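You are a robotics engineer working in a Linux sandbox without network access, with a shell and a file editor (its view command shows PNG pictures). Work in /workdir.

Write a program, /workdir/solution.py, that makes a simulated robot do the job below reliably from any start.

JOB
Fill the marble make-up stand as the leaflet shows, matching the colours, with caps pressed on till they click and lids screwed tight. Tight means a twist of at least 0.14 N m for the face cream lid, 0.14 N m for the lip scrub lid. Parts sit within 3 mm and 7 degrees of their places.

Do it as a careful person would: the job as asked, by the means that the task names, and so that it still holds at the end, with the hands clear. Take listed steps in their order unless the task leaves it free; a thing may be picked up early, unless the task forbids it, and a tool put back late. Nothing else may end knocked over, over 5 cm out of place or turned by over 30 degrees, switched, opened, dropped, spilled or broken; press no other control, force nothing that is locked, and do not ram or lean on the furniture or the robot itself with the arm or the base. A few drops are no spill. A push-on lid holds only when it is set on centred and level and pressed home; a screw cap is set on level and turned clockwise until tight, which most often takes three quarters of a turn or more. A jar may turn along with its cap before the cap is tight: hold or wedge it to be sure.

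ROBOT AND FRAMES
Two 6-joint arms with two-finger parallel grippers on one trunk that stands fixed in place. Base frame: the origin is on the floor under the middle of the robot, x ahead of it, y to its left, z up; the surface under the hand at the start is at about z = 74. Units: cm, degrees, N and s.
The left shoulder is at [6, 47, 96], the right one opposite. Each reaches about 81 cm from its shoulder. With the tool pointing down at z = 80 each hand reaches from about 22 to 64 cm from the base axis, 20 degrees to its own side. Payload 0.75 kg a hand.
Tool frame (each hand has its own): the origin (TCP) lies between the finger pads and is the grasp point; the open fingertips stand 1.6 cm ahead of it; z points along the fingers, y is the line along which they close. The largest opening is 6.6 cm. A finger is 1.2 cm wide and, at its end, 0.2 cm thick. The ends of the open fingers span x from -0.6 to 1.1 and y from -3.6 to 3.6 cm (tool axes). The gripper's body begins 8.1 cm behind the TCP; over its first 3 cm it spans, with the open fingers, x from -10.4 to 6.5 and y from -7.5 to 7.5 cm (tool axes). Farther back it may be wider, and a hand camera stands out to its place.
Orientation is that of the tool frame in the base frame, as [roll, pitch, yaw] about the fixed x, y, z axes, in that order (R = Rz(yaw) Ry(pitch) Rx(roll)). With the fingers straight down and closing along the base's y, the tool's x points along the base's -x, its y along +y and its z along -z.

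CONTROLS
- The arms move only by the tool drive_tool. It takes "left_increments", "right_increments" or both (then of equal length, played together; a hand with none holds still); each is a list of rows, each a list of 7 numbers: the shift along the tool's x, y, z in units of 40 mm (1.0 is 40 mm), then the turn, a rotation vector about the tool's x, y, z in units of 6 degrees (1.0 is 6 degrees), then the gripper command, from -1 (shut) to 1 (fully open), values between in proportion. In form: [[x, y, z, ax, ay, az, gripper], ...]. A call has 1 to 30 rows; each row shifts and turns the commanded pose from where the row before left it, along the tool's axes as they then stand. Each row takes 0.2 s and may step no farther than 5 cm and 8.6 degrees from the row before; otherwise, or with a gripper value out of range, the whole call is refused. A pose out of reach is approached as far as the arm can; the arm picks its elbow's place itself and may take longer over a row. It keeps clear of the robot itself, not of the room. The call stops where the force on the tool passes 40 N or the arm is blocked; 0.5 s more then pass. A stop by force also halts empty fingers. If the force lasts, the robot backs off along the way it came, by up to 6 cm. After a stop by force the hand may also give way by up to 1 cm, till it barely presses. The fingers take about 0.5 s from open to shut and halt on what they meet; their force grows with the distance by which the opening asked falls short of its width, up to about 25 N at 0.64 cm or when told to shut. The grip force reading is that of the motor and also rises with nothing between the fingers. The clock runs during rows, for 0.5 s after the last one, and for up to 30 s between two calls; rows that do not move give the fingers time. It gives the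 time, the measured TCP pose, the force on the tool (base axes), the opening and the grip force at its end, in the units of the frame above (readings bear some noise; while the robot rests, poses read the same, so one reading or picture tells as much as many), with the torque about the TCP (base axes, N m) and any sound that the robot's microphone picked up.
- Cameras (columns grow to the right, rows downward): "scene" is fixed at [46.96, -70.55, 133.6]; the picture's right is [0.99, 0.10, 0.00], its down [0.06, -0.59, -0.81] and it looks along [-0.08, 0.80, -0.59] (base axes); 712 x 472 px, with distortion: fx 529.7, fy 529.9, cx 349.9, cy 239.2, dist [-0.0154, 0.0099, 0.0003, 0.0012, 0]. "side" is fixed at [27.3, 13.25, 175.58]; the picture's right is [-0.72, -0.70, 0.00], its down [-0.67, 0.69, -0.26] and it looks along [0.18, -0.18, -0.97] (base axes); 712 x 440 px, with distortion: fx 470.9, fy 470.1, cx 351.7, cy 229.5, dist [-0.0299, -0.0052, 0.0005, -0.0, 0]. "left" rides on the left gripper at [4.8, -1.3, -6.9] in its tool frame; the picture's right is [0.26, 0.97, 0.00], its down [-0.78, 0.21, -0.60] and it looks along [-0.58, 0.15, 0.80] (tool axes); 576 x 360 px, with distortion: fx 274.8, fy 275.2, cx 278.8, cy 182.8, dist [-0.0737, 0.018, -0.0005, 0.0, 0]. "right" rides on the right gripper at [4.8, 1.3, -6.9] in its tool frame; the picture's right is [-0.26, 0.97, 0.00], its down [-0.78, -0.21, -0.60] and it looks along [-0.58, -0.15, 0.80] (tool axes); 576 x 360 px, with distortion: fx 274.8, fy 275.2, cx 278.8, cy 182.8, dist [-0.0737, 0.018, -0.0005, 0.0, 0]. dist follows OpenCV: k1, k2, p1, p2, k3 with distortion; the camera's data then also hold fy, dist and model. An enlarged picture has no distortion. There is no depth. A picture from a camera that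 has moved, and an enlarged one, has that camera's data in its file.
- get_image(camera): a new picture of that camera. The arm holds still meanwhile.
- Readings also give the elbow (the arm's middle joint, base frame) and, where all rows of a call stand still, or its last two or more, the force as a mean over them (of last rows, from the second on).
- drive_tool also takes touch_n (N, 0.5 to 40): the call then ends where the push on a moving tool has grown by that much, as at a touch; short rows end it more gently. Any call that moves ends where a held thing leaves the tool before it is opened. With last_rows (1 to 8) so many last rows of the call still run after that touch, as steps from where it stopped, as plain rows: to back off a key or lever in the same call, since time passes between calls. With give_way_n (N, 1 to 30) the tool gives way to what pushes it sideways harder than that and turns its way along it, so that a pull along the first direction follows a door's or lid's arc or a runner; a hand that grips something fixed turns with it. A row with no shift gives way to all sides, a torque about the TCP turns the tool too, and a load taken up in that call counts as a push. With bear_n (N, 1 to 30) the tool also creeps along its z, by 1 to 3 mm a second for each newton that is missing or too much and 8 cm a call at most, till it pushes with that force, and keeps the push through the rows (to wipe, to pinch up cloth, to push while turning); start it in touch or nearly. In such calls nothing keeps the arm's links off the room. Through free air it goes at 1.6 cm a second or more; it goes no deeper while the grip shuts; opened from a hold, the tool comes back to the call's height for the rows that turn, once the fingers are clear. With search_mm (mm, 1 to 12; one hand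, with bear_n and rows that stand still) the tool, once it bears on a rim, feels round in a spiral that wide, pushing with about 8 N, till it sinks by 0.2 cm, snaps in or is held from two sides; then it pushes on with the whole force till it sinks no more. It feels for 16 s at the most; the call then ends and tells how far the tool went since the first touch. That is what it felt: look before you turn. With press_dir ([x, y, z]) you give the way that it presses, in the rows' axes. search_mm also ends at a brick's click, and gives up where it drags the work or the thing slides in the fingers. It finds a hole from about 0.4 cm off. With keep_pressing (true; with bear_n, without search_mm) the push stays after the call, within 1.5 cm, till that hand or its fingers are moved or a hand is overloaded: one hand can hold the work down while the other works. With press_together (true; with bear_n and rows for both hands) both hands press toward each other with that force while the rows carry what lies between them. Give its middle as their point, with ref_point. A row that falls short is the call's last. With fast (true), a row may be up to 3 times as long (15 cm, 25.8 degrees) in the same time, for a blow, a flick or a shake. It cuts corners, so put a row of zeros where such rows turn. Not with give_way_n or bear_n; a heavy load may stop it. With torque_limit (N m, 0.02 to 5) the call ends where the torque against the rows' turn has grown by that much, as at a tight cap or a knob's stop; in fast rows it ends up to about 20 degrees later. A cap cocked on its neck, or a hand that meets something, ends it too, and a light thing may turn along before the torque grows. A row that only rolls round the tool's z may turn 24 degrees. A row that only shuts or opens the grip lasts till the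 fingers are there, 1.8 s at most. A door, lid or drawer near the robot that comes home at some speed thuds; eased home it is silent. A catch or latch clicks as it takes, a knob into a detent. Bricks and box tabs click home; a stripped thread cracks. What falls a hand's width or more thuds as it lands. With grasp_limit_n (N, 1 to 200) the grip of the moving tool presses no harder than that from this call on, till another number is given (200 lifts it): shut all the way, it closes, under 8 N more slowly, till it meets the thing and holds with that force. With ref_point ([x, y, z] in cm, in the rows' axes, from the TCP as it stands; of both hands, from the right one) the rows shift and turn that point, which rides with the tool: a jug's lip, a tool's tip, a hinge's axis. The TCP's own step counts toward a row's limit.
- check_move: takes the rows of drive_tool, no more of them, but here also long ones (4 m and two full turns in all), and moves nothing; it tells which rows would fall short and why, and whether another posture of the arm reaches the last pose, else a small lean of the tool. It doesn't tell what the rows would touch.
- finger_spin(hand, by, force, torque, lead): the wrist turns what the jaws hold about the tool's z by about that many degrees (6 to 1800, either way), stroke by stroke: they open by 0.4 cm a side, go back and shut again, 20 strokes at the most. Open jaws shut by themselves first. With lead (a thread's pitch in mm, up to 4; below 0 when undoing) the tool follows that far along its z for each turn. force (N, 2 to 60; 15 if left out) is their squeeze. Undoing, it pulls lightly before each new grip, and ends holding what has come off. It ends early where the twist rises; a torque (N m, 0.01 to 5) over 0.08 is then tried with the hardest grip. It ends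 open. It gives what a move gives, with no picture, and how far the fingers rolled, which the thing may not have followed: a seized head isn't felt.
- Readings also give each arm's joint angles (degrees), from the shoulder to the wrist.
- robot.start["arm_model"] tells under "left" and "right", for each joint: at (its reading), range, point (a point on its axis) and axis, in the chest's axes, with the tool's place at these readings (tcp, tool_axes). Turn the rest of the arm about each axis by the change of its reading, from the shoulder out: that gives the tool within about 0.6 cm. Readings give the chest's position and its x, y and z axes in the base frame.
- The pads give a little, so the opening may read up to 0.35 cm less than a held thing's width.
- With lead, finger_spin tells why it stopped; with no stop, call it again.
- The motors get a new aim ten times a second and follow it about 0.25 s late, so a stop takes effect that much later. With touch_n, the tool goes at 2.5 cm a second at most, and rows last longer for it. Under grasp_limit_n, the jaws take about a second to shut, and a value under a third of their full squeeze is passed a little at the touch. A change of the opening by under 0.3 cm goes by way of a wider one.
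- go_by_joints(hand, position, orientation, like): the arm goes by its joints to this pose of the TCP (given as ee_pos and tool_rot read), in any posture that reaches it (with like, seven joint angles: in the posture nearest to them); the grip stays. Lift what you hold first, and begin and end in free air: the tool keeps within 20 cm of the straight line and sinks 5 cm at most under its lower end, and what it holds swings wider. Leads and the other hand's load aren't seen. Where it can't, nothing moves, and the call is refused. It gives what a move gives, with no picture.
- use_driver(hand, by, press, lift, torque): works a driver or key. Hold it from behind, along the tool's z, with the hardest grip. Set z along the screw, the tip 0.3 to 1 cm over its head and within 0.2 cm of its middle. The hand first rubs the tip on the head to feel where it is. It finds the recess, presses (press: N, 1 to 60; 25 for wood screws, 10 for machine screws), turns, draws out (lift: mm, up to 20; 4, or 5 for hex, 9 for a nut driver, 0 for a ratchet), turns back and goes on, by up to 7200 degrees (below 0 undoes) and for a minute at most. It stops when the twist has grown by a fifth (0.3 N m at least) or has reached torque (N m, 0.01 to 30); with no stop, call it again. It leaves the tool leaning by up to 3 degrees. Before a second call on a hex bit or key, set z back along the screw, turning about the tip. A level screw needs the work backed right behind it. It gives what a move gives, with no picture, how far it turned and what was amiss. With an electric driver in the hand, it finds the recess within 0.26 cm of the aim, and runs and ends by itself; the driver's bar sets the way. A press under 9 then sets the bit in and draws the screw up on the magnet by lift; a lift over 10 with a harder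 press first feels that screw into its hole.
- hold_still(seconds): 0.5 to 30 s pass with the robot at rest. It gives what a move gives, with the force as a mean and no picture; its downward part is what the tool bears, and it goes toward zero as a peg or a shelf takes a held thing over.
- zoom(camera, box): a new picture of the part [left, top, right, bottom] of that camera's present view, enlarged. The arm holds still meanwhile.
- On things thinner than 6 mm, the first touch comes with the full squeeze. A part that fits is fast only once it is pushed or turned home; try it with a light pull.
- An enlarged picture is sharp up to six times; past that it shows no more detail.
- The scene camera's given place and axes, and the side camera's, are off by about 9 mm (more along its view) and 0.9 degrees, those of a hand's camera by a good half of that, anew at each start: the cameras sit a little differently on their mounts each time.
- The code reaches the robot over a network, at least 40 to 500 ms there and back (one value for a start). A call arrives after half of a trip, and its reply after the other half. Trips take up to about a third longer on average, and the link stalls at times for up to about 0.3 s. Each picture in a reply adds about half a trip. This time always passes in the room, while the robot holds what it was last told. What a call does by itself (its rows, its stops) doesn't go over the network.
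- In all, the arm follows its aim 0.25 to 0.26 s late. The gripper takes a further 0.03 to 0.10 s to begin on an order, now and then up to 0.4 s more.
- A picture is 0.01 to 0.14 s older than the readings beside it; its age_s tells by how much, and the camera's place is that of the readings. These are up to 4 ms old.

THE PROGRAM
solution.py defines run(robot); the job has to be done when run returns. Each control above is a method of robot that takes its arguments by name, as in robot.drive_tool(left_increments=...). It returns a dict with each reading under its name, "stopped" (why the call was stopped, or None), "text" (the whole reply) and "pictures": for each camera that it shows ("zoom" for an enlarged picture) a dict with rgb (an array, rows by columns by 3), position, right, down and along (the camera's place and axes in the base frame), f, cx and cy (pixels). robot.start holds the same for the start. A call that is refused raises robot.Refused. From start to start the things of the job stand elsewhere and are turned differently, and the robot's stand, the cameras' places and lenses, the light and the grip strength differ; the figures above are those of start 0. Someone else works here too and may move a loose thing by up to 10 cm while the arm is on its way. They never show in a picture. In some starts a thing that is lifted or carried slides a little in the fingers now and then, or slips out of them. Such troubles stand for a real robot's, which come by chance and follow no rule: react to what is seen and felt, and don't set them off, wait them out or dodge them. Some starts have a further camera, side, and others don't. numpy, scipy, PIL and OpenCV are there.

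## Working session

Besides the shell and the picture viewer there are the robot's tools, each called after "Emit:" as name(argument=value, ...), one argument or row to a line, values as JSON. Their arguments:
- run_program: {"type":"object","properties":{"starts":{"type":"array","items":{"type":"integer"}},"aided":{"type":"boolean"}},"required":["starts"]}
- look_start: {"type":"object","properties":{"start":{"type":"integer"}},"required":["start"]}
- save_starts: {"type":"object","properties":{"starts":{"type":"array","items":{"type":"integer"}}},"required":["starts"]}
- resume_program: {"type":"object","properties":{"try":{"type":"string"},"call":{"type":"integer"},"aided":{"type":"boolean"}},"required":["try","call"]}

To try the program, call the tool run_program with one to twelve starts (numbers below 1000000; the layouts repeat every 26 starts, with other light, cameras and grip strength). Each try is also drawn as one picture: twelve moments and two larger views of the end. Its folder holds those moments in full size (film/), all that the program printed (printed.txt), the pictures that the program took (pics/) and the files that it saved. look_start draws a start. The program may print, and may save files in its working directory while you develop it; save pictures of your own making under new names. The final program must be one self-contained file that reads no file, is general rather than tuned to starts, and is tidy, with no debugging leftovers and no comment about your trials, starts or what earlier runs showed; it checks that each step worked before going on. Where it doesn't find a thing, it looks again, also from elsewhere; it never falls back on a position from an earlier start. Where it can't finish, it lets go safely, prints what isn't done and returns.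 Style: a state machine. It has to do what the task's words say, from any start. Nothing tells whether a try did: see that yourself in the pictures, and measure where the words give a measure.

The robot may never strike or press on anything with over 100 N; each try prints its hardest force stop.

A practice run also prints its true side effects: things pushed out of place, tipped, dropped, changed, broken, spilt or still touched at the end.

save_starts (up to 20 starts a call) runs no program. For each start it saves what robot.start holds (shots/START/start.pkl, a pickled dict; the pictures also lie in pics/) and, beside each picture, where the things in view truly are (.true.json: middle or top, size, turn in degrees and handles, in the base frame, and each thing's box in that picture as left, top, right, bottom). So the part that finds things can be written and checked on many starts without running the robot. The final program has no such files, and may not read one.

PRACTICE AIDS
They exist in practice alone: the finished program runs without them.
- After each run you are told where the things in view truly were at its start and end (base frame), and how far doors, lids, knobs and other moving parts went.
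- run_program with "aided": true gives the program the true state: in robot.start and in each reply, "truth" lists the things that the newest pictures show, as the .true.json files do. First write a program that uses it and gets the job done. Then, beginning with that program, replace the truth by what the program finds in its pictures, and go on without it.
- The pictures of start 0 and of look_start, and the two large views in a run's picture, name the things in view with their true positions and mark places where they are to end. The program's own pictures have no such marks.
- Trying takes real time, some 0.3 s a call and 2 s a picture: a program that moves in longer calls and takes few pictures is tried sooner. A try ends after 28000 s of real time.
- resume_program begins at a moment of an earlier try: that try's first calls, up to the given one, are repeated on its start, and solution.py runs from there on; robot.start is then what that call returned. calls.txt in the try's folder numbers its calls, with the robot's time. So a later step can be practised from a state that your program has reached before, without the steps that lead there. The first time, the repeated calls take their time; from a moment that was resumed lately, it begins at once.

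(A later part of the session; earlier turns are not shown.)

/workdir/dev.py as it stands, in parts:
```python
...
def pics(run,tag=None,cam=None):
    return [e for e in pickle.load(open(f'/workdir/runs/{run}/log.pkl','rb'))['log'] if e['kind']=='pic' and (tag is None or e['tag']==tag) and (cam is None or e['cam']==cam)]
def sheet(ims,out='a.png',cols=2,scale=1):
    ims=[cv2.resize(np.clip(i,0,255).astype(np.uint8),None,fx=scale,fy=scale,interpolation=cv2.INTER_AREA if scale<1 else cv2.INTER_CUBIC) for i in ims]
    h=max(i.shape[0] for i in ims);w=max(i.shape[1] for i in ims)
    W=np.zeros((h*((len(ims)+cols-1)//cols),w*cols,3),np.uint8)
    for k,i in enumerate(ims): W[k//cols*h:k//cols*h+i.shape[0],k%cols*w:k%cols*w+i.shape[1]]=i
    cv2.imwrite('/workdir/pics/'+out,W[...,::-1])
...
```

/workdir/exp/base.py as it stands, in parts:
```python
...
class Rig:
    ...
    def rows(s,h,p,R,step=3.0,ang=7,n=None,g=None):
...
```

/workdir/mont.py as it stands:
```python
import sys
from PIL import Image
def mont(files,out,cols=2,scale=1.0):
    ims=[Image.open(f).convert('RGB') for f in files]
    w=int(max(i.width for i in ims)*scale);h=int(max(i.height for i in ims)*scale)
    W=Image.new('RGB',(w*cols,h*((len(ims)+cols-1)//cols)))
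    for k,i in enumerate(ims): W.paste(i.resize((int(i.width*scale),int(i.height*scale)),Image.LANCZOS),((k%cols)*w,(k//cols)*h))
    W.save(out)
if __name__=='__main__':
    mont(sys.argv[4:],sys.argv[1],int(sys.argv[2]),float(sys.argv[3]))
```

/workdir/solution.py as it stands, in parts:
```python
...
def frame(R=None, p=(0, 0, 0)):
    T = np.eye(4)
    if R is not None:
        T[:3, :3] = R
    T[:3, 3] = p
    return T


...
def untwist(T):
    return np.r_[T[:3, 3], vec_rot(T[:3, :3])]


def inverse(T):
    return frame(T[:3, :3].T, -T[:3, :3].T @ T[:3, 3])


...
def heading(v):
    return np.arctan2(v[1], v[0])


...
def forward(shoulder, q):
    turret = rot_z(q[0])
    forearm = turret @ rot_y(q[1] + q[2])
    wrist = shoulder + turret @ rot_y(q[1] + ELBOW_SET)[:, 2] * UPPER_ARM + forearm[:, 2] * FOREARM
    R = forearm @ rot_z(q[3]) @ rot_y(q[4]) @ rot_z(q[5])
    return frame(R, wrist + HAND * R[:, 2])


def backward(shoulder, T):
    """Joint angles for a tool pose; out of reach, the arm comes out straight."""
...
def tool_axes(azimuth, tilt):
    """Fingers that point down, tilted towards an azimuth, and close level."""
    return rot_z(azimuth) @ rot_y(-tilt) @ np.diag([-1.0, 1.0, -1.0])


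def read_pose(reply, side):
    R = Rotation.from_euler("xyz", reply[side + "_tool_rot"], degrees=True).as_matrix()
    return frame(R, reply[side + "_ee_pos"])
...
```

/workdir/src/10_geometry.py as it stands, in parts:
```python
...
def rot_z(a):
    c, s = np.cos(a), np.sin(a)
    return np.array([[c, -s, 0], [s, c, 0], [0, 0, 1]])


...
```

View /workdir/start0/pics/000_scene.png

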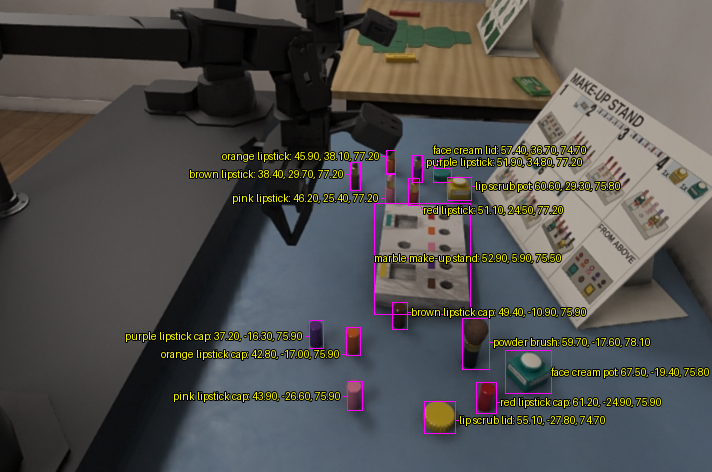

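```bash
cd /workdir; cat exp/e2.py; cat exp/base.py; cat an9.py; ls pics shots/0 shots/0/pics runs/003_start1/pics; cat shots/0/pics/*scene*.true.json | head -60
```

```text
def radial(h,p,tilt,dyaw=0):
    d=np.array(p[:2])-SH[h][:2]
    return down(np.degrees(np.arctan2(d[1],d[0]))+dyaw,-tilt)
def okq(q): return q is not None and q[1]<np.radians(66) and q[2]>np.radians(24) and np.radians(12)<q[4]<np.radians(120) and abs(q[5])<2.9
def jgo(g,h,p,R,**kw):
    q1=ik(h,p,R); q0=ik(h,*g.cmd[h])
    if not okq(q1): print('skip',p); return False
    n=int(np.ceil(max(np.linalg.norm(np.array(p)-g.cmd[h][0])/3,np.degrees(np.abs(q1-q0)).max()/5,1)))
    rows=[]
    for i in range(n): rows+=g.rows(h,*fk(h,q0+(q1-q0)*(i+1)/n),n=1)
    rows+=[[0,0,0,0,0,0,g.g[h]]]*2
    for i in range(0,len(rows),30): g.r=g.robot.drive_tool(**{h+'_increments':rows[i:i+30]})
    g.log.append(dict(kind='go',h=h,cmd=g.cmd[h],r={k:v for k,v in g.r.items() if k!='pictures'}))
    if 'reach' in g.r['text'] or g.r['stopped']: print('!!',p,g.r['stopped'],[k for k in g.r if 'reach' in k])
    return True
def run(robot):
    g=Rig(robot); S=robot.start['pictures']; T={t['name']:t for t in robot.start['truth']}
    C=np.array(T['marble make-up stand']['centre']); rng=np.random.default_rng(1); FULL=[0,0,576,360]
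    park={h:([26,s*55,102],down(s*22)) for h,s in(('left',1),('right',-1))}
    for h in park: jgo(g,h,*park[h])
    for n in ('red lipstick','pink lipstick','face cream pot','lip scrub pot','powder brush','orange lipstick cap','lip scrub lid','face cream lid'):
        g.shot('scene',boxat(S['scene'],T[n]['centre'],5 if 'brush' in n else 4),tag=n)
    for h,s in(('left',1),('right',-1)):
        p=[36,s*14,96]; jgo(g,h,p,down(0))
        for o in (1,0.5,0,-.4,-1,1):
            g.go(h,g.cmd[h][0],g=o,still=4,quiet=True); g.shot(h,FULL,tag='finger')
        k=0
        while k<20:
            tilt=rng.uniform(0,45); p=C+[rng.uniform(-12,4),rng.uniform(-10,10),rng.uniform(10,16)]
            R=radial(h,p,tilt,rng.uniform(-10,40)*s)@rz(np.radians(rng.uniform(-15,15)))
            if not okq(ik(h,p,R)): continue
            k+=1; jgo(g,h,p,R); g.shot(h,FULL,tag='stand')
        p=C+[-9,s*-3+0,11]; p[1]=4*s+2; R=radial(h,p,25,15*s)
        for d in (0,.3,.3,.3,.3,-.3,-.3,-.3,-.3,-.3):
            p=p+[d*.7*s,d*.7,0]; jgo(g,h,p,R); g.shot(h,FULL,tag='hyst')
        jgo(g,h,*park[h])
    g.save()
import numpy as np, time, pickle, json
from scipy.spatial.transform import Rotation as Rot
np.set_printoptions(precision=2,suppress=True,linewidth=170)
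DOWN=np.diag([-1.,1,-1])
def rpy(a): return Rot.from_euler('xyz',a,degrees=True).as_matrix()
def down(yaw=0,pitch=0,roll=0): return Rot.from_euler('z',yaw,degrees=True).as_matrix()@Rot.from_euler('yx',[pitch,roll],degrees=True).as_matrix()@DOWN
class Rig:
    def __init__(s,robot):
        s.robot=robot; s.r=robot.start; s.log=[]
        s.cmd={h:s.pose(h) for h in('left','right')}
        s.g={h:1.0 for h in('left','right')}
    def pose(s,h): return np.array(s.r[h+'_ee_pos']),rpy(s.r[h+'_tool_rot'])
    def rows(s,h,p,R,step=3.0,ang=7,n=None,g=None):
        p0,R0=s.cmd[h]; p=np.array(p,float)
        rv=Rot.from_matrix(R0.T@R).as_rotvec()
        n=n or max(1,int(np.ceil(max(np.linalg.norm(p-p0)/step,np.degrees(np.linalg.norm(rv))/ang))))
        if g is not None: s.g[h]=g
        out=[];Rk=R0
        for i in range(n):
            out.append([*(Rk.T@(p-p0)/n/4),*(np.degrees(rv)/n/6),s.g[h]]); Rk=Rk@Rot.from_rotvec(rv/n).as_matrix()
        s.cmd[h]=(p,R)
        return [[float(v) for v in r] for r in out]
    def go(s,h,p,R=None,step=3.0,ang=7,n=None,g=None,still=0,quiet=False,**kw):
        R=s.cmd[h][1] if R is None else R
        rows=s.rows(h,p,R,step,ang,n,g)+[[0,0,0,0,0,0,s.g[h]]]*still
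        for i in range(0,len(rows),30):
            s.r=s.robot.drive_tool(**{h+'_increments':rows[i:i+30]},**kw)
        q,Q=s.pose(h)
        s.log.append(dict(kind='go',h=h,cmd=s.cmd[h],r={k:v for k,v in s.r.items() if k!='pictures'}))
        if not quiet: print(h,'t',s.r['time_s'],'cmd',np.array(p,float),'err',q-p,'rot',np.degrees(Rot.from_matrix(Q@R.T).as_rotvec()),'F',s.r[h+'_contact_force'],'op',s.r[h+'_opening'],s.r['stopped'])
    def shot(s,cam,box=None,tag=''):
        r=s.robot.get_image(camera=cam) if box is None else s.robot.zoom(camera=cam,box=[float(b) for b in box])
        p=r['pictures'][cam if box is None else 'zoom']
        s.log.append(dict(kind='pic',cam=cam,tag=tag,pic=p,truth=r.get('truth'),r={k:v for k,v in s.r.items() if k!='pictures'}))
        return p
    def save(s,name='log.pkl'): pickle.dump(dict(start=s.robot.start,log=s.log),open(name,'wb'))
def project(p,X):
    X=np.atleast_2d(X)-p['position']; z=X@p['along']
    return np.c_[p['cx']+p['f']*(X@p['right'])/z,p['cy']+p['f']*(X@p['down'])/z]
def boxat(p,X,rad):
    u=project(p,X)[0]; w=p['f']*rad/((np.array(X)-p['position'])@p['along'])
    return [u[0]-w*1.5,u[1]-w,u[0]+w*1.5,u[1]+w]
from dev import *
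KM={('005_start0','left'):([.34,-.11,.12],[-.61,.25,0]),('005_start0','right'):([.02,-.18,.22],[-.4,.29,.03]),('005_start4','left'):([.72,.16,.97],[.38,0,-.09]),('005_start4','right'):([.42,-.41,-.24],[-.08,.46,.05]),('005_start8','left'):([.83,.09,.79],[-.02,-.49,-.05]),('005_start8','right'):([-.18,-.1,-.28],[.44,.23,.41])}
data=[]
for (run,h),(t,r) in KM.items():
    E=pics(run,'finger',h);e=E[0];Tt=frame(rpy(e['r'][h+'_tool_rot']),e['r'][h+'_ee_pos']);M0=inverse(Tt)@camera_frame(e['pic'])
    data.append((M0@twist(np.r_[t,radians(r)]),[(View(e['pic'],np.ones(3)),e['r'][h+'_opening']) for e in E[:4]],M0))
    print(h,M0[:3].ravel().round(4))
def fingers(g,op):
    xa,xb,zt,th,xb2,xa3,yo,gap=g
    return [Piece('black',np.array([(xa,0,zt),(xb,0,zt),(xa,th,zt),(xb,th,zt),(xa3,0,-2.5),(xb2,0,-2.5),(xa3,yo,-2.5),(xb2,yo,-2.5)])*[1,s,1]+[0,s*(op/2+gap),0],False,True) for s in(1,-1)]
g=np.array([.9,-.4,1.6,.2,-1.2,1.3,1.2,0])
ims=[]
for M,V,M0 in data[2:5]:
    for v,op in V[::3]: ims.append(draw(v,fingers(g,op),inverse(M)))
sheet(ims,cols=2)
pickle.dump(None,open('/dev/null','wb'))
pics:
a.png
b.png
c.png
scenes.png

runs/003_start1/pics:
000_left.json
000_left.png
000_right.json
000_right.png
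000_scene.json
000_scene.png
000_side.json
000_side.png
001_zoom.json
001_zoom.png
002_zoom.json
002_zoom.png
003_zoom.json
003_zoom.png
004_zoom.json
004_zoom.png
005_zoom.json
005_zoom.png
006_zoom.json
006_zoom.png
007_zoom.json
007_zoom.png
008_zoom.json
008_zoom.png
009_zoom.json
009_zoom.png
010_zoom.json
010_zoom.png
011_left.json
011_left.png
012_zoom.json
012_zoom.png
014_left.json
014_left.png
015_right.json
015_right.png

shots/0:
pics
start.pkl

shots/0/pics:
000_left.json
000_left.png
000_left.true.json
000_right.json
000_right.png
000_right.true.json
000_scene.json
000_scene.png
000_scene.true.json
000_side.json
000_side.png
000_side.true.json
{"time_s": 0.0, "things": [{"name": "marble make-up stand", "centre": [52.9, 5.9, 75.5], "size": [27.0, 15.0, 3.0], "yaw": -91.0, "tilt": 0, "foot_top_z": [74.0, 77.0], "box": [374, 203, 470, 314]}, {"name": "red lipstick", "centre": [51.1, 24.5, 77.2], "size": [2.0, 2.0, 6.3], "yaw": -82.0, "tilt": 0, "foot_top_z": [74.0, 80.3], "box": [408, 178, 419, 205]}, {"name": "orange lipstick", "centre": [45.9, 38.1, 77.2], "size": [2.0, 2.0, 6.3], "yaw": -74.0, "tilt": 0, "foot_top_z": [74.0, 80.3], "box": [386, 150, 395, 173]}, {"name": "pink lipstick", "centre": [46.2, 25.4, 77.2], "size": [2.0, 2.0, 6.3], "yaw": -76.0, "tilt": 0, "foot_top_z": [74.0, 80.3], "box": [385, 174, 395, 203]}, {"name": "purple lipstick", "centre": [51.9, 34.8, 77.2], "size": [2.0, 2.0, 6.3], "yaw": -117.0, "tilt": 0, "foot_top_z": [74.0, 80.3], "box": [412, 155, 422, 182]}, {"name": "brown lipstick", "centre": [38.4, 29.7, 77.2], "size": [2.0, 2.0, 6.3], "yaw": -88.0, "tilt": 0, "foot_top_z": [74.0, 80.3], "box": [350, 162, 360, 190]}, {"name": "face cream pot", "centre": [67.5, -19.4, 75.8], "size": [4.2, 4.2, 3.7], "yaw": -56.0, "tilt": 0, "foot_top_z":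 [74.0, 77.7], "box": [505, 350, 551, 393]}, {"name": "lip scrub pot", "centre": [60.6, 29.3, 75.8], "size": [4.2, 4.2, 3.7], "yaw": -83.0, "tilt": 0, "foot_top_z": [74.0, 77.7], "box": [447, 177, 471, 200]}, {"name": "powder brush", "centre": [59.7, -17.6, 78.1], "size": [3.3, 3.3, 8.1], "yaw": -110.0, "tilt": 0, "foot_top_z": [74.0, 82.1], "box": [462, 318, 489, 369]}, {"name": "red lipstick cap", "centre": [61.2, -24.9, 75.9], "size": [2.0, 2.0, 3.8], "yaw": -61.0, "tilt": 0, "foot_top_z": [74.0, 77.8], "box": [476, 382, 496, 413]}, {"name": "orange lipstick cap", "centre": [42.8, -17.0, 75.9], "size": [2.0, 2.0, 3.8], "yaw": -65.0, "tilt": 0, "foot_top_z": [74.0, 77.8], "box": [346, 327, 360, 355]}, {"name": "pink lipstick cap", "centre": [43.9, -26.6, 75.9], "size": [2.0, 2.0, 3.8], "yaw": -105.0, "tilt": 0, "foot_top_z": [74.0, 77.8], "box": [347, 381, 362, 410]}, {"name": "purple lipstick cap", "centre": [37.2, -16.3, 75.9], "size": [2.0, 2.0, 3.8], "yaw": -104.0, "tilt": 0, "foot_top_z": [74.0, 77.8], "box": [309, 320, 323, 348]}, {"name": "brown lipstick cap", "centre": [49.4, -10.9, 75.9], "size": [2.0, 2.0, 3.8], "yaw": -71.0, "tilt": 0, "foot_top_z": [74.0, 77.8], "box": [392, 302, 407, 329]}, {"name": "face cream lid", "centre": [57.4, 36.7, 74.7], "size": [3.9, 3.9, 1.5], "yaw": -109.0, "tilt": 0, "foot_top_z": [74.0, 75.5], "box": [433, 168, 451, 182]}, {"name": "lip scrub lid", "centre": [55.1, -27.8, 74.7], "size": [3.9, 3.9, 1.5], "yaw": -83.0, "tilt": 0, "foot_top_z": [74.0, 75.5], "box": [424, 401, 455, 433]}]}
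```

```bash
cd /workdir; python3 mont.py pics/a.png 3 0.8 runs/003_start1/pics/00[1-9]_zoom.png; python3 - <<'E'
from dev import *
E=pics('005_start0','stand','left')
sheet([e['pic']['rgb'] for e in E[:6]],'b.png',cols=2)
E
```

```text
(no output)
```

View /workdir/pics/a.png

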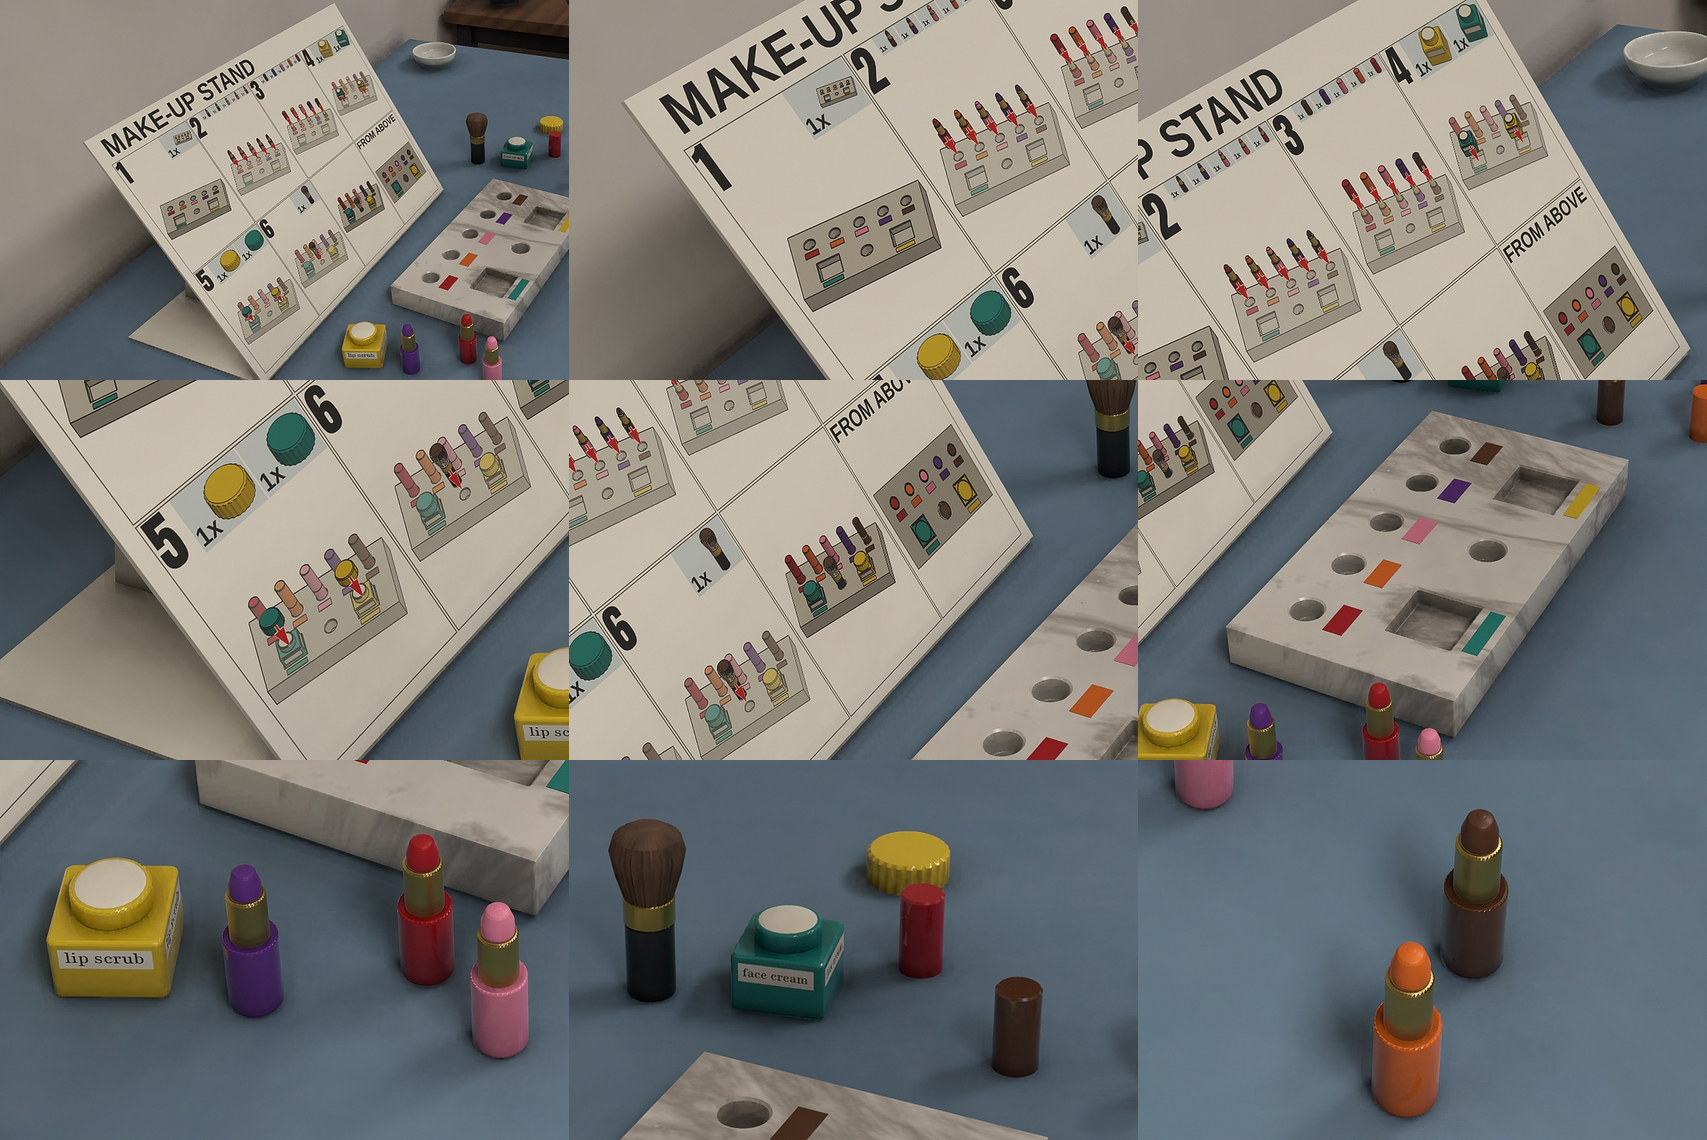

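View /workdir/pics/b.png

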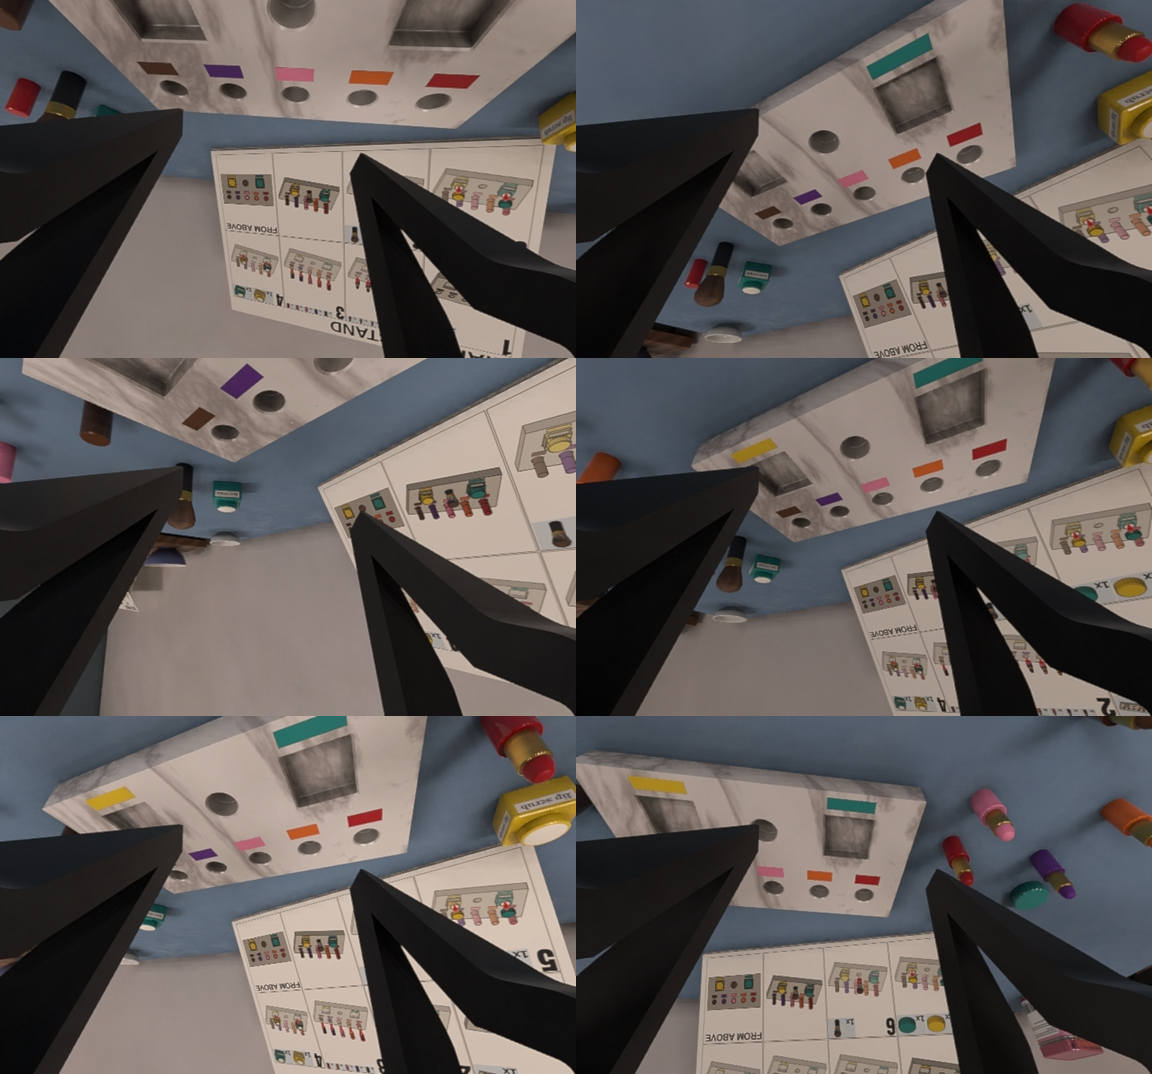

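```bash
cd /workdir; cat > exp/e4.py <<'E'
import pickle,time
np.set_printoptions(precision=2,suppress=True,linewidth=170)
class A:
    def __init__(s,robot,side):
        s.robot,s.side=robot,side; s.sh=np.array([6,47 if side=='left' else -47,96.]); s.r=robot.start
        s.q=backward(s.sh,read_pose(s.r,side)); s.cmd=s.q.copy(); s.g=1; s.log=[]
    def follow(s,qs,still=0,tag='',**kw):
        T=forward(s.sh,s.cmd); rows=[]
        for q in qs:
            T2=forward(s.sh,q); u=untwist(inverse(T)@T2); T=T2; s.cmd=q
            rows.append([*(u[:3]/4),*(np.degrees(u[3:])/6),s.g])
        rows+=[[0]*6+[s.g]]*still
        for i in range(0,len(rows),30): s.r=s.robot.drive_tool(**{s.side+'_increments':[[float(v) for v in r] for r in rows[i:i+30]]},**kw)
        s.q=backward(s.sh,read_pose(s.r,s.side))
        s.log.append((tag,s.cmd,s.q,{k:v for k,v in s.r.items() if k not in('pictures','truth')}))
    def go(s,T,**kw):
        q1=backward(s.sh,T);n=int(max(norm(T[:3,3]-forward(s.sh,s.q)[:3,3])/2,np.degrees(np.abs(q1-s.q)).max()/3))+1
        q0=s.cmd;s.follow([q0+(q1-q0)*(1-np.cos(np.pi*(i+1)/n))/2 for i in range(n)],**kw)
def run(robot):
    arms={h:A(robot,h) for h in('left','right')}
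    for h,sg in(('left',1),('right',-1)): arms[h].go(frame(tool_axes(sg*.4,0),[26,sg*55,102]))
    for h,sg in(('left',1),('right',-1)):
        a=arms[h];p=np.array([56,8.*sg,90]);T=frame(tool_axes(heading(p-a.sh)+.1,radians(30)),p);a.go(T,still=2)
        for j in range(6):
            st=radians([.08,.16,.08,.08,.08,.08][j])
            for d in [1]*16+[-1]*20+[1]*4:
                a.follow([a.cmd+np.eye(6)[j]*d*st],tag=j)
        a.go(frame(tool_axes(sg*.4,0),[26,sg*55,102]))
    pickle.dump({h:x.log for h,x in arms.items()},open('log.pkl','wb'))
E
cat src/00*.py src/10*.py src/40*.py exp/e4.py > solution.py; python3 - <<'E'
import pickle
s=pickle.load(open('shots/3/start.pkl','rb'));print(s.keys());print(s['arm_model']['left'])
E
```

```text
dict_keys(['stopped', 'text', 'time_s', 'left_ee_pos', 'left_tool_rot', 'left_contact_force', 'left_torque', 'left_opening', 'left_grip_force', 'left_joint angles', 'left_elbow', 'right_ee_pos', 'right_tool_rot', 'right_contact_force', 'right_torque', 'right_opening', 'right_grip_force', 'right_joint angles', 'right_elbow', 'chest position', 'chest axes', 'pictures', 'arm_model'])
{'at': [53.26, 23.89, 0.0, 72.45, 0.14, 84.95, 53.02], 'range': [[-175.0, 175.0], [-104.0, 70.0], [0.0, 0.0], [2.0, 178.0], [-175.0, 175.0], [-105.0, 126.0], [-175.0, 175.0]], 'point': [[6.0, 47.0, -4.8], [6.0, 47.0, 0.0], [6.0, 47.0, 0.0], [16.53, 32.9, 25.02], [28.42, 16.97, 22.81], [34.36, 9.01, 21.7], [34.2, 9.18, 11.23]], 'axis': [[0.0, 0.0, -1.0], [0.8013, 0.5982, 0.0], [0.0, 0.0, 0.0], [0.8013, 0.5982, 0.0], [-0.5945, 0.7964, 0.1105], [0.8012, 0.5984, -0.0024], [0.0154, -0.0167, 0.9997]], 'slides': [False, False, False, False, False, False, False], 'tcp': [34.06, 9.34, 1.73], 'tool_axes': [[-0.9999, 0.0031, 0.0147], [0.0033, 0.9999, 0.0166], [-0.0146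, 0.0167, -0.9998]]}
```

Emit:
run_program(
  starts=[4],
  aided=true,
)

```text
start 4: the program ran to its end; ended at 524 s after 488 calls; force stops 0; side effects: none; picture: runs/007_start4/film.png
truly, at the start (base frame, cm): marble make-up stand middle [52.2, 2.9, 75.5], turned -106.0 degrees; red lipstick middle [42.1, 26.6, 77.2], turned -67.0 degrees; orange lipstick middle [52.5, 26.5, 77.2], turned -80.0 degrees; pink lipstick middle [34.5, 20.3, 77.2], turned -66.0 degrees; purple lipstick middle [51.3, 21.5, 77.2], turned -96.0 degrees; brown lipstick middle [48.3, 34.8, 77.2], turned -87.0 degrees; face cream pot middle [62.5, -18.8, 75.8], turned -69.0 degrees; lip scrub pot middle [60.7, 27.4, 75.8], turned -83.0 degrees; powder brush middle [71.7, -13.9, 78.1], turned -89.0 degrees; red lipstick cap middle [42.6, -22.3, 75.9], turned -113.0 degrees; orange lipstick cap middle [36.3, -11.5, 75.9], turned -52.0 degrees; pink lipstick cap middle [42.3, -31.0, 75.9], turned -109.0 degrees; purple lipstick cap middle [48.8, -16.2, 75.9], turned -117.0 degrees; brown lipstick cap middle [54.2, -15.1, 75.9], turned -101.0 degrees; face cream lid middle [57.6, 36.4, 74.7], turned -53.0 degrees; lip scrub lid middle [66.2, -26.4, 74.7], turned -87.0 degrees
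truly, at the end (base frame, cm): marble make-up stand middle [52.2, 2.9, 75.5], turned -106.0 degrees; red lipstick middle [42.1, 26.6, 77.2], turned -67.0 degrees; orange lipstick middle [52.5, 26.5, 77.2], turned -80.0 degrees; pink lipstick middle [34.5, 20.3, 77.2], turned -66.0 degrees; purple lipstick middle [51.3, 21.5, 77.2], turned -96.0 degrees; brown lipstick middle [48.3, 34.8, 77.2], turned -87.0 degrees; face cream pot middle [62.5, -18.8, 75.8], turned -69.0 degrees; lip scrub pot middle [60.7, 27.4, 75.8], turned -83.0 degrees; powder brush middle [71.7, -13.9, 78.1], turned -89.0 degrees; red lipstick cap middle [42.6, -22.3, 75.9], turned -113.0 degrees; orange lipstick cap middle [36.3, -11.5, 75.9], turned -52.0 degrees; pink lipstick cap middle [42.3, -31.0, 75.9], turned -109.0 degrees; purple lipstick cap middle [48.8, -16.2, 75.9], turned -117.0 degrees; brown lipstick cap middle [54.2, -15.1, 75.9], turned -101.0 degrees; face cream lid middle [57.6, 36.4, 74.7], turned -53.0 degrees; lip scrub lid middle [66.2, -26.4, 74.7], turned -87.0 degrees
```

```bash
cd /workdir; python3 - <<'E'
from dev import *
L=pickle.load(open('runs/007_start4/log.pkl','rb'))
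for h in L:
    l=L[h]
    for j in range(6):
        idx=[i for i,e in enumerate(l) if e[0]==j]
        q=np.degrees([l[i][2] for i in [idx[0]-1]+idx]);c=np.degrees([l[i][1] for i in [idx[0]-1]+idx])
        print(h,j,'dq',' '.join('%d'%round(100*x) for x in np.diff(q[:,j])),'| others',np.ptp(q,axis=0).round(2))
print({k:v for k,v in L['left'][30][3].items() if 'right' not in k})
E
```

```text
left 0 dq 0 0 0 -2 0 0 4 4 16 15 2 -1 5 7 18 12 2 0 0 0 0 0 -4 -6 -2 0 -24 -6 -18 -9 -17 -2 -1 -2 -15 -6 -11 -1 4 -2 | others [1.23 0.39 0.67 0.5  0.42 0.52]
left 1 dq 2 0 0 2 6 37 18 14 9 2 7 42 9 7 31 25 -1 5 -1 2 1 -2 0 -4 4 -4 -40 -15 -3 -19 -4 -28 -17 -5 -32 -7 -2 -2 0 -5 | others [0.09 2.16 0.61 0.45 0.96 0.22]
left 2 dq -3 -1 11 9 -12 49 16 33 -2 1 0 -8 0 13 29 28 6 4 -24 -9 7 -49 -4 -25 -35 -14 -24 3 0 -1 3 3 2 -10 -15 -50 7 16 -7 45 | others [0.07 0.34 2.41 0.39 1.32 0.27]
left 3 dq 0 -2 1 0 60 -27 -10 45 3 -1 -1 1 42 15 0 0 0 0 0 0 0 0 -89 0 0 0 0 -20 0 -1 0 0 -16 -3 3 -55 11 27 -6 2 | others [0.07 0.21 0.66 1.81 1.03 0.22]
left 4 dq -1 -1 18 27 2 4 -24 -4 3 5 42 18 -13 3 53 6 6 -15 3 6 -10 -8 -3 -30 1 3 -4 -17 -42 -3 10 -50 -2 7 0 -24 -21 15 -3 -4 | others [0.08 0.13 0.69 0.38 1.99 0.2 ]
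left 5 dq 0 0 -8 0 0 45 3 0 -6 50 -2 1 -1 1 16 4 0 1 -1 1 -10 -3 -1 -15 -1 1 0 -1 -2 0 1 0 0 0 -14 0 0 0 14 -16 | others [0.09 0.11 0.35 0.54 1.07 1.12]
right 0 dq 0 4 1 3 10 0 12 3 12 17 -1 1 11 5 9 9 1 1 -1 0 1 3 -1 -4 -10 -10 -16 -1 -17 -1 -10 -2 -12 -11 -3 -20 -1 -1 -1 -1 | others [1.22 0.55 0.97 0.65 0.61 1.06]
right 1 dq 0 8 -1 10 5 20 32 10 2 35 14 13 -1 17 3 21 -3 8 -1 1 -1 -1 1 -5 -3 3 -7 -14 -36 -7 -6 -12 -4 -17 -30 -32 -7 -5 1 -5 | others [0.2  1.94 0.82 0.59 1.25 0.75]
right 2 dq 2 -1 16 26 -13 6 0 18 14 -25 14 -4 7 -8 14 34 8 -8 1 -2 -2 0 -35 -7 2 -15 -23 -22 -7 -4 -16 4 -3 6 -8 -3 -3 9 -4 3 | others [0.1  0.22 1.46 0.66 1.04 0.25]
right 3 dq -1 0 -17 42 -8 8 -9 23 13 1 14 -10 21 22 0 13 0 -3 0 16 0 -66 0 -1 -21 3 0 0 0 0 -59 0 -4 0 -16 -1 0 0 2 0 | others [0.08 0.19 0.39 1.66 0.62 0.5 ]
right 4 dq 4 3 0 -3 -25 56 0 1 3 0 31 20 3 0 42 -14 4 7 0 -3 -2 -54 -11 0 3 -15 3 0 -3 0 1 -14 11 -60 4 0 -1 -25 -3 -3 | others [0.09 0.08 0.45 0.56 1.75 0.27]
right 5 dq -1 21 3 -18 1 1 47 0 -2 0 1 3 12 1 0 47 1 1 -9 1 -1 0 -17 14 -1 -15 0 -3 1 0 -27 3 -50 1 -37 -16 -1 0 0 0 | others [0.08 0.11 0.54 0.41 0.9  1.55]
{'stopped': None, 'text': "time_s: 46.3\nleft_ee_pos: [56.28, 8.37, 90.02]\nleft_tool_rot: [-179.8, 29.8, 148.4]\nleft_contact_force: [-5.8, 4.9, 0.8]\nleft_torque: [-0.14, -0.04, -0.03]\nleft_opening: 6.6\nleft_grip_force: 0.1\nleft_joint angles: [38.6, 41.7, 0.0, 61.9, -4.5, 46.9, 9.1]\nleft_elbow: [24.9, 31.7, 114.49]\nright_ee_pos: [25.92, -54.84, 101.82]\nright_tool_rot: [179.3, -0.2, 157.1]\nright_contact_force: [1.6, 0.1, 0.1]\nright_torque: [-0.02, -0.02, -0.07]\nright_opening: 6.59\nright_grip_force: 0.0\nright_joint angles: [-22.1, -26.9, 0.0, 124.0, 0.7, 83.2, 0.6]\nright_elbow: [-1.65, -43.77, 125.7]\nleft joints allow a turn about the tool's z of: [180.0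, -160.0]\nchest position: [0.02, -0.0, 96.0]\nchest axes: [[1.0, 0.0, 0.0], [0.0, 1.0, 0.0], [0.0, 0.0, 1.0]]", 'time_s': 46.3, 'left_ee_pos': [56.28, 8.37, 90.02], 'left_tool_rot': [-179.8, 29.8, 148.4], 'left_contact_force': [-5.8, 4.9, 0.8], 'left_torque': [-0.14, -0.04, -0.03], 'left_opening': 6.6, 'left_grip_force': 0.1, 'left_joint angles': [38.6, 41.7, 0.0, 61.9, -4.5, 46.9, 9.1], 'left_elbow': [24.9, 31.7, 114.49], "left joints allow a turn about the tool's z of": [180.0, -160.0], 'chest position': [0.02, -0.0, 96.0], 'chest axes': [[1.0, 0.0, 0.0], [0.0, 1.0, 0.0], [0.0, 0.0, 1.0]]}
```

```bash
cd /workdir; python3 - <<'E'
from dev import *
L=pickle.load(open('runs/007_start4/log.pkl','rb'))
l=L['left'];sh=np.array([6,47,96.])
for j in (2,4):
    idx=[i for i,e in enumerate(l) if e[0]==j]
    for i in idx[:32]:
        e=l[i];A=forward(sh,e[1]);B=forward(sh,e[2]);d=rot_z(e[2][0]).T@(B[:3,3]-A[:3,3])*10
        print(j,np.degrees(e[2]-l[idx[0]-1][2]),np.array(e[3]['left_joint angles'])[[0,1,3,4,5,6]],d.round(1),e[3]['left_contact_force'])
E
```

```text
2 [-0.    0.01 -0.03  0.02 -0.08 -0.01] [39.1 42.1 62.3 -4.5 46.7  9. ] [-1.  -1.2 -5.8] [9.0, -6.6, -0.5]
2 [ 0.01  0.01 -0.04  0.01 -0.07  0.01] [39.1 42.1 62.3 -4.5 46.7  9. ] [-0.6 -1.1 -5.1] [7.4, -5.9, 0.0]
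2 [ 0.01 -0.05  0.07 -0.19  0.16 -0.04] [39.1 42.1 62.3 -4.3 47.   9. ] [-1.4 -1.6 -5.1] [3.4, -2.3, -1.2]
2 [-0.   -0.09  0.16 -0.13 -0.09 -0.09] [39.1 42.1 62.3 -4.3 46.8  9. ] [-0.6 -1.6 -4.3] [9.5, -8.4, 0.9]
2 [ 0.01 -0.04  0.04 -0.17  0.08 -0.05] [39.1 42.1 62.4 -4.3 46.8  9. ] [-0.4 -1.6 -3.8] [9.2, -7.0, 0.1]
2 [ 0.05 -0.05  0.53 -0.27 -0.21  0.11] [39.1 42.1 62.8 -4.3 46.5  9. ] [-1.3 -1.4 -5.9] [10.5, -10.0, -0.4]
2 [ 0.05 -0.13  0.7  -0.24 -0.39  0.09] [39.1 42.  62.9 -4.3 46.5  9. ] [-1.  -1.3 -5.3] [6.5, -6.0, -1.8]
2 [ 0.04 -0.11  1.02 -0.25 -0.54  0.07] [39.1 42.  63.3 -4.3 46.3  9. ] [-1.7 -1.5 -7. ] [6.2, -5.1, -1.4]
2 [ 0.05 -0.12  1.   -0.28 -0.41  0.1 ] [39.1 42.  63.3 -4.3 46.4  9. ] [-1.6 -1.5 -6.4] [2.5, -0.7, -2.6]
2 [ 0.04 -0.12  1.01 -0.26 -0.51  0.07] [39.1 42.  63.3 -4.3 46.3  9. ] [-1.  -1.5 -5.7] [10.3, -8.3, 0.2]
2 [ 0.05 -0.11  1.01 -0.07  0.21  0.03] [39.1 42.  63.3 -4.5 47.   9. ] [-2.8 -0.9 -6.4] [-0.8, 1.3, -2.8]
2 [ 0.04 -0.09  0.93 -0.07  0.26  0.04] [39.1 42.  63.3 -4.5 47.   9. ] [-2.3 -0.9 -5.7] [2.3, -1.1, -0.4]
2 [ 0.04 -0.1   0.93 -0.04  0.18  0.02] [39.1 42.  63.3 -4.5 46.9  9. ] [-1.7 -0.9 -4.9] [1.4, -1.5, -0.3]
2 [-0.02 -0.13  1.06  0.05 -0.12 -0.1 ] [39.1 42.  63.4 -4.5 46.7  9. ] [-1.  -1.4 -4.4] [9.5, -6.9, -0.1]
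2 [-0.01 -0.18  1.35  0.05 -0.36 -0.11] [39.1 42.  63.6 -4.5 46.5  9. ] [-1.1 -1.3 -4.9] [9.9, -7.0, 0.3]
2 [ 0.01 -0.17  1.62  0.02 -0.45 -0.09] [39.1 41.9 63.9 -4.5 46.3  9. ] [-1.7 -1.2 -6.1] [11.4, -8.7, -0.5]
2 [ 0.01 -0.2   1.68  0.02 -0.47 -0.09] [39.1 41.9 63.9 -4.5 46.3  9. ] [-2.2 -1.1 -6.7] [6.5, -6.4, -1.0]
2 [ 0.02 -0.23  1.73 -0.01 -0.39 -0.06] [39.1 41.9 64.  -4.5 46.4  9. ] [-3.  -1.1 -7.3] [-1.9, 1.9, -2.5]
2 [ 0.04 -0.16  1.49 -0.05 -0.12 -0.01] [39.1 41.9 63.9 -4.5 46.7  9. ] [-3.2 -1.  -7.5] [-5.3, 3.7, -2.9]
2 [ 0.04 -0.16  1.4  -0.06 -0.04  0.  ] [39.1 41.9 63.8 -4.5 46.7  9. ] [-3.4 -1.  -7.6] [-4.1, 4.4, -3.5]
2 [ 0.   -0.24  1.47 -0.03 -0.03 -0.05] [39.1 41.9 63.8 -4.5 46.8  9. ] [-4.  -1.3 -7.7] [-5.9, 4.0, -3.2]
2 [ 0.03 -0.27  0.98 -0.02  0.2  -0.  ] [39.1 41.9 63.2 -4.5 47.1  9. ] [-2.8 -1.  -5. ] [-6.4, 5.2, -2.2]
2 [ 0.02 -0.27  0.94 -0.02  0.24 -0.01] [39.1 41.9 63.2 -4.5 47.1  9. ] [-3.1 -1.1 -5.3] [-2.3, 2.1, -1.1]
2 [ 0.01 -0.31  0.69 -0.01  0.43 -0.  ] [39.1 41.8 62.9 -4.5 47.3  9. ] [-2.9 -1.1 -4.1] [-7.1, 6.5, -1.7]
2 [ 0.01 -0.27  0.34 -0.02  0.63  0.02] [39.1 41.8 62.6 -4.5 47.5  9. ] [-2.4 -1.1 -3.1] [-8.3, 6.3, -2.0]
2 [ 0.01 -0.21  0.2  -0.02  0.72  0.02] [39.1 41.8 62.6 -4.5 47.4  9. ] [-2.5 -1.1 -3.4] [-3.9, 4.3, -0.1]
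2 [-0.01 -0.23 -0.04  0.08  0.78 -0.14] [39.1 41.8 62.3 -4.5 47.6  9. ] [-1.9 -1.  -2.3] [-2.6, 2.6, -0.2]
2 [-0.01 -0.25 -0.01  0.05  0.27 -0.11] [39.1 41.8 62.3 -4.5 47.   9. ] [-0.8 -1.1 -1.9] [1.1, -1.0, 0.7]
2 [-0.01 -0.25 -0.01  0.05  0.27 -0.11] [39.1 41.8 62.3 -4.5 47.   9. ] [-1.1 -1.1 -2.5] [0.7, -0.7, 0.4]
2 [-0.01 -0.26 -0.02  0.05  0.28 -0.11] [39.1 41.8 62.3 -4.5 47.   9. ] [-1.5 -1.1 -2.9] [2.3, -2.1, -0.1]
2 [-0.02 -0.26  0.01  0.1   0.06 -0.16] [39.1 41.8 62.3 -4.5 46.8  9. ] [-1.3 -1.2 -3.3] [7.9, -6.5, -0.2]
2 [-0.01 -0.27  0.04  0.1   0.05 -0.15] [39.1 41.8 62.4 -4.5 46.8  9. ] [-1.7 -1.1 -3.8] [5.7, -3.9, -0.3]
4 [ 0.01 -0.01  0.03 -0.   -0.01  0.01] [39.1 41.7 62.2 -4.3 47.   9. ] [-1.  -1.3 -1.4] [2.3, -2.6, 1.1]
4 [ 0.01 -0.01  0.04 -0.   -0.03  0.01] [39.1 41.7 62.2 -4.3 47.   9. ] [-0.8 -1.3 -1.3] [3.1, -1.8, 0.1]
4 [ 0.01  0.05 -0.11 -0.03  0.15  0.04] [39.1 41.7 62.2 -4.3 47.   9. ] [-0.5 -1.3 -1.2] [2.4, -1.4, 0.8]
4 [ 0.03 -0.01 -0.    0.1   0.43  0.04] [39.1 41.7 62.2 -4.5 47.3  9. ] [-1.5 -0.8 -1.6] [-6.6, 5.2, -0.8]
4 [ 0.02 -0.02  0.01  0.17  0.44  0.07] [39.1 41.7 62.2 -4.5 47.4  9. ] [-1.3 -0.7 -1.3] [-4.9, 3.8, -1.0]
4 [ 0.02  0.   -0.06  0.17  0.49  0.07] [39.1 41.7 62.1 -4.5 47.4  9. ] [-1.  -0.8 -1.1] [-0.7, 0.3, -0.4]
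4 [ 0.01 -0.01 -0.    0.22  0.25  0.03] [39.1 41.7 62.1 -4.5 47.2  9.1] [-0.2 -0.8 -0.7] [6.8, -5.4, 1.2]
4 [ 0.01 -0.04  0.06  0.22  0.2   0.03] [39.1 41.7 62.2 -4.5 47.2  9.1] [-0.1 -0.8 -0.7] [7.2, -5.5, 0.9]
4 [0.02 0.04 0.26 0.17 0.23 0.05] [39.1 41.7 62.6 -4.5 47.   9.1] [-0.9 -0.8 -2.8] [6.2, -5.7, 0.5]
4 [ 0.02 -0.    0.33  0.09  0.29  0.02] [39.1 41.7 62.6 -4.4 47.1  9.1] [-1.1 -1.1 -2.8] [6.1, -4.4, 0.1]
4 [ 0.02 -0.04  0.47  0.26  0.71  0.08] [39.1 41.7 62.6 -4.6 47.7  9.1] [-2.7 -0.5 -3.9] [-4.2, 4.2, -1.0]
4 [ 0.02 -0.    0.35  0.23  0.89  0.1 ] [39.1 41.7 62.6 -4.6 47.7  9.1] [-2.5 -0.6 -3.7] [-3.6, 4.9, -2.1]
4 [ 0.01 -0.04  0.42  0.26  0.76  0.07] [39.1 41.7 62.5 -4.6 47.8  9.1] [-2.1 -0.6 -3.3] [-3.5, 3.2, -1.5]
4 [ 0.   -0.03  0.38  0.26  0.79  0.06] [39.1 41.7 62.5 -4.6 47.8  9.1] [-1.8 -0.7 -3.1] [-3.5, 2.8, -1.7]
4 [-0.   -0.02  0.23  0.1   1.32  0.09] [39.1 41.7 62.5 -4.5 48.2  9. ] [-2.6 -1.1 -3. ] [-8.5, 6.8, -1.3]
4 [-0.01  0.    0.15  0.1   1.38  0.09] [39.1 41.7 62.4 -4.5 48.2  9. ] [-2.2 -1.2 -2.6] [-7.9, 6.7, -1.8]
4 [-0.01  0.02  0.07  0.1   1.44  0.1 ] [39.1 41.7 62.4 -4.5 48.2  9. ] [-2.3 -1.2 -2.6] [-7.3, 5.5, -2.0]
4 [ 0.   -0.05  0.19  0.11  1.28  0.09] [39.1 41.7 62.4 -4.5 48.2  9. ] [-2.5 -1.  -2.5] [-6.2, 5.4, -2.7]
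4 [ 0.01 -0.03  0.15  0.11  1.31  0.1 ] [39.1 41.7 62.3 -4.5 48.2  9. ] [-2.7 -0.9 -2.5] [-6.5, 4.7, -2.2]
4 [ 0.01 -0.01  0.07  0.1   1.37  0.11] [39.1 41.7 62.3 -4.5 48.2  9.1] [-2.8 -0.9 -2.5] [-3.2, 2.3, -1.0]
4 [-0.04  0.03 -0.17  0.19  1.28  0.02] [39.1 41.7 62.1 -4.5 48.1  9.1] [-1.7 -1.3 -1.3] [-0.6, -0.3, -0.2]
4 [-0.05  0.07 -0.22  0.21  1.19 -0.  ] [39.1 41.7 62.1 -4.5 48.   9.1] [-1.5 -1.3 -1.3] [1.2, -0.6, -0.5]
4 [-0.05  0.03 -0.16  0.21  1.16 -0.01] [39.1 41.7 62.2 -4.5 48.   9.1] [-1.9 -1.3 -1.5] [-6.6, 4.6, -1.5]
4 [ 0.   -0.06  0.02  0.1   0.86  0.11] [39.1 41.7 62.1 -4.5 47.8  9.1] [-1.9 -1.1 -1.3] [-1.4, 2.5, -0.4]
4 [-0.01 -0.05 -0.    0.1   0.87  0.1 ] [39.1 41.7 62.1 -4.5 47.8  9.1] [-2.1 -1.1 -1.4] [-1.7, 1.0, 0.2]
4 [-0.   -0.04 -0.05  0.09  0.9   0.11] [39.1 41.7 62.1 -4.5 47.8  9.1] [-2.3 -1.1 -1.5] [-1.7, 1.5, -0.3]
4 [-0.02 -0.   -0.14  0.12  0.86  0.08] [39.1 41.7 62.1 -4.5 47.7  9.1] [-2.  -1.2 -1.3] [-1.5, 3.0, -0.1]
4 [-0.01 -0.04 -0.02  0.15  0.69  0.06] [39.1 41.7 62.1 -4.5 47.7  9.1] [-2.2 -1.1 -1.5] [-1.5, 1.6, 0.0]
4 [-0.05  0.01 -0.15  0.27  0.27 -0.04] [39.1 41.7 62.1 -4.6 47.2  9.1] [-0.7 -1.2 -0.6] [4.9, -3.5, 0.9]
4 [-0.05 -0.   -0.1   0.28  0.24 -0.06] [39.1 41.7 62.1 -4.6 47.2  9.1] [-1.  -1.2 -0.8] [1.6, -2.0, 0.7]
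4 [-0.05  0.   -0.11  0.25  0.34 -0.03] [39.1 41.7 62.1 -4.6 47.3  9.1] [-1.5 -1.2 -1.2] [-5.1, 3.7, -1.1]
4 [ 0.    0.03 -0.05  0.18 -0.16  0.05] [39.1 41.7 62.2 -4.6 46.7  9.1] [-0.5 -0.9 -1.2] [8.4, -5.5, 0.8]
```

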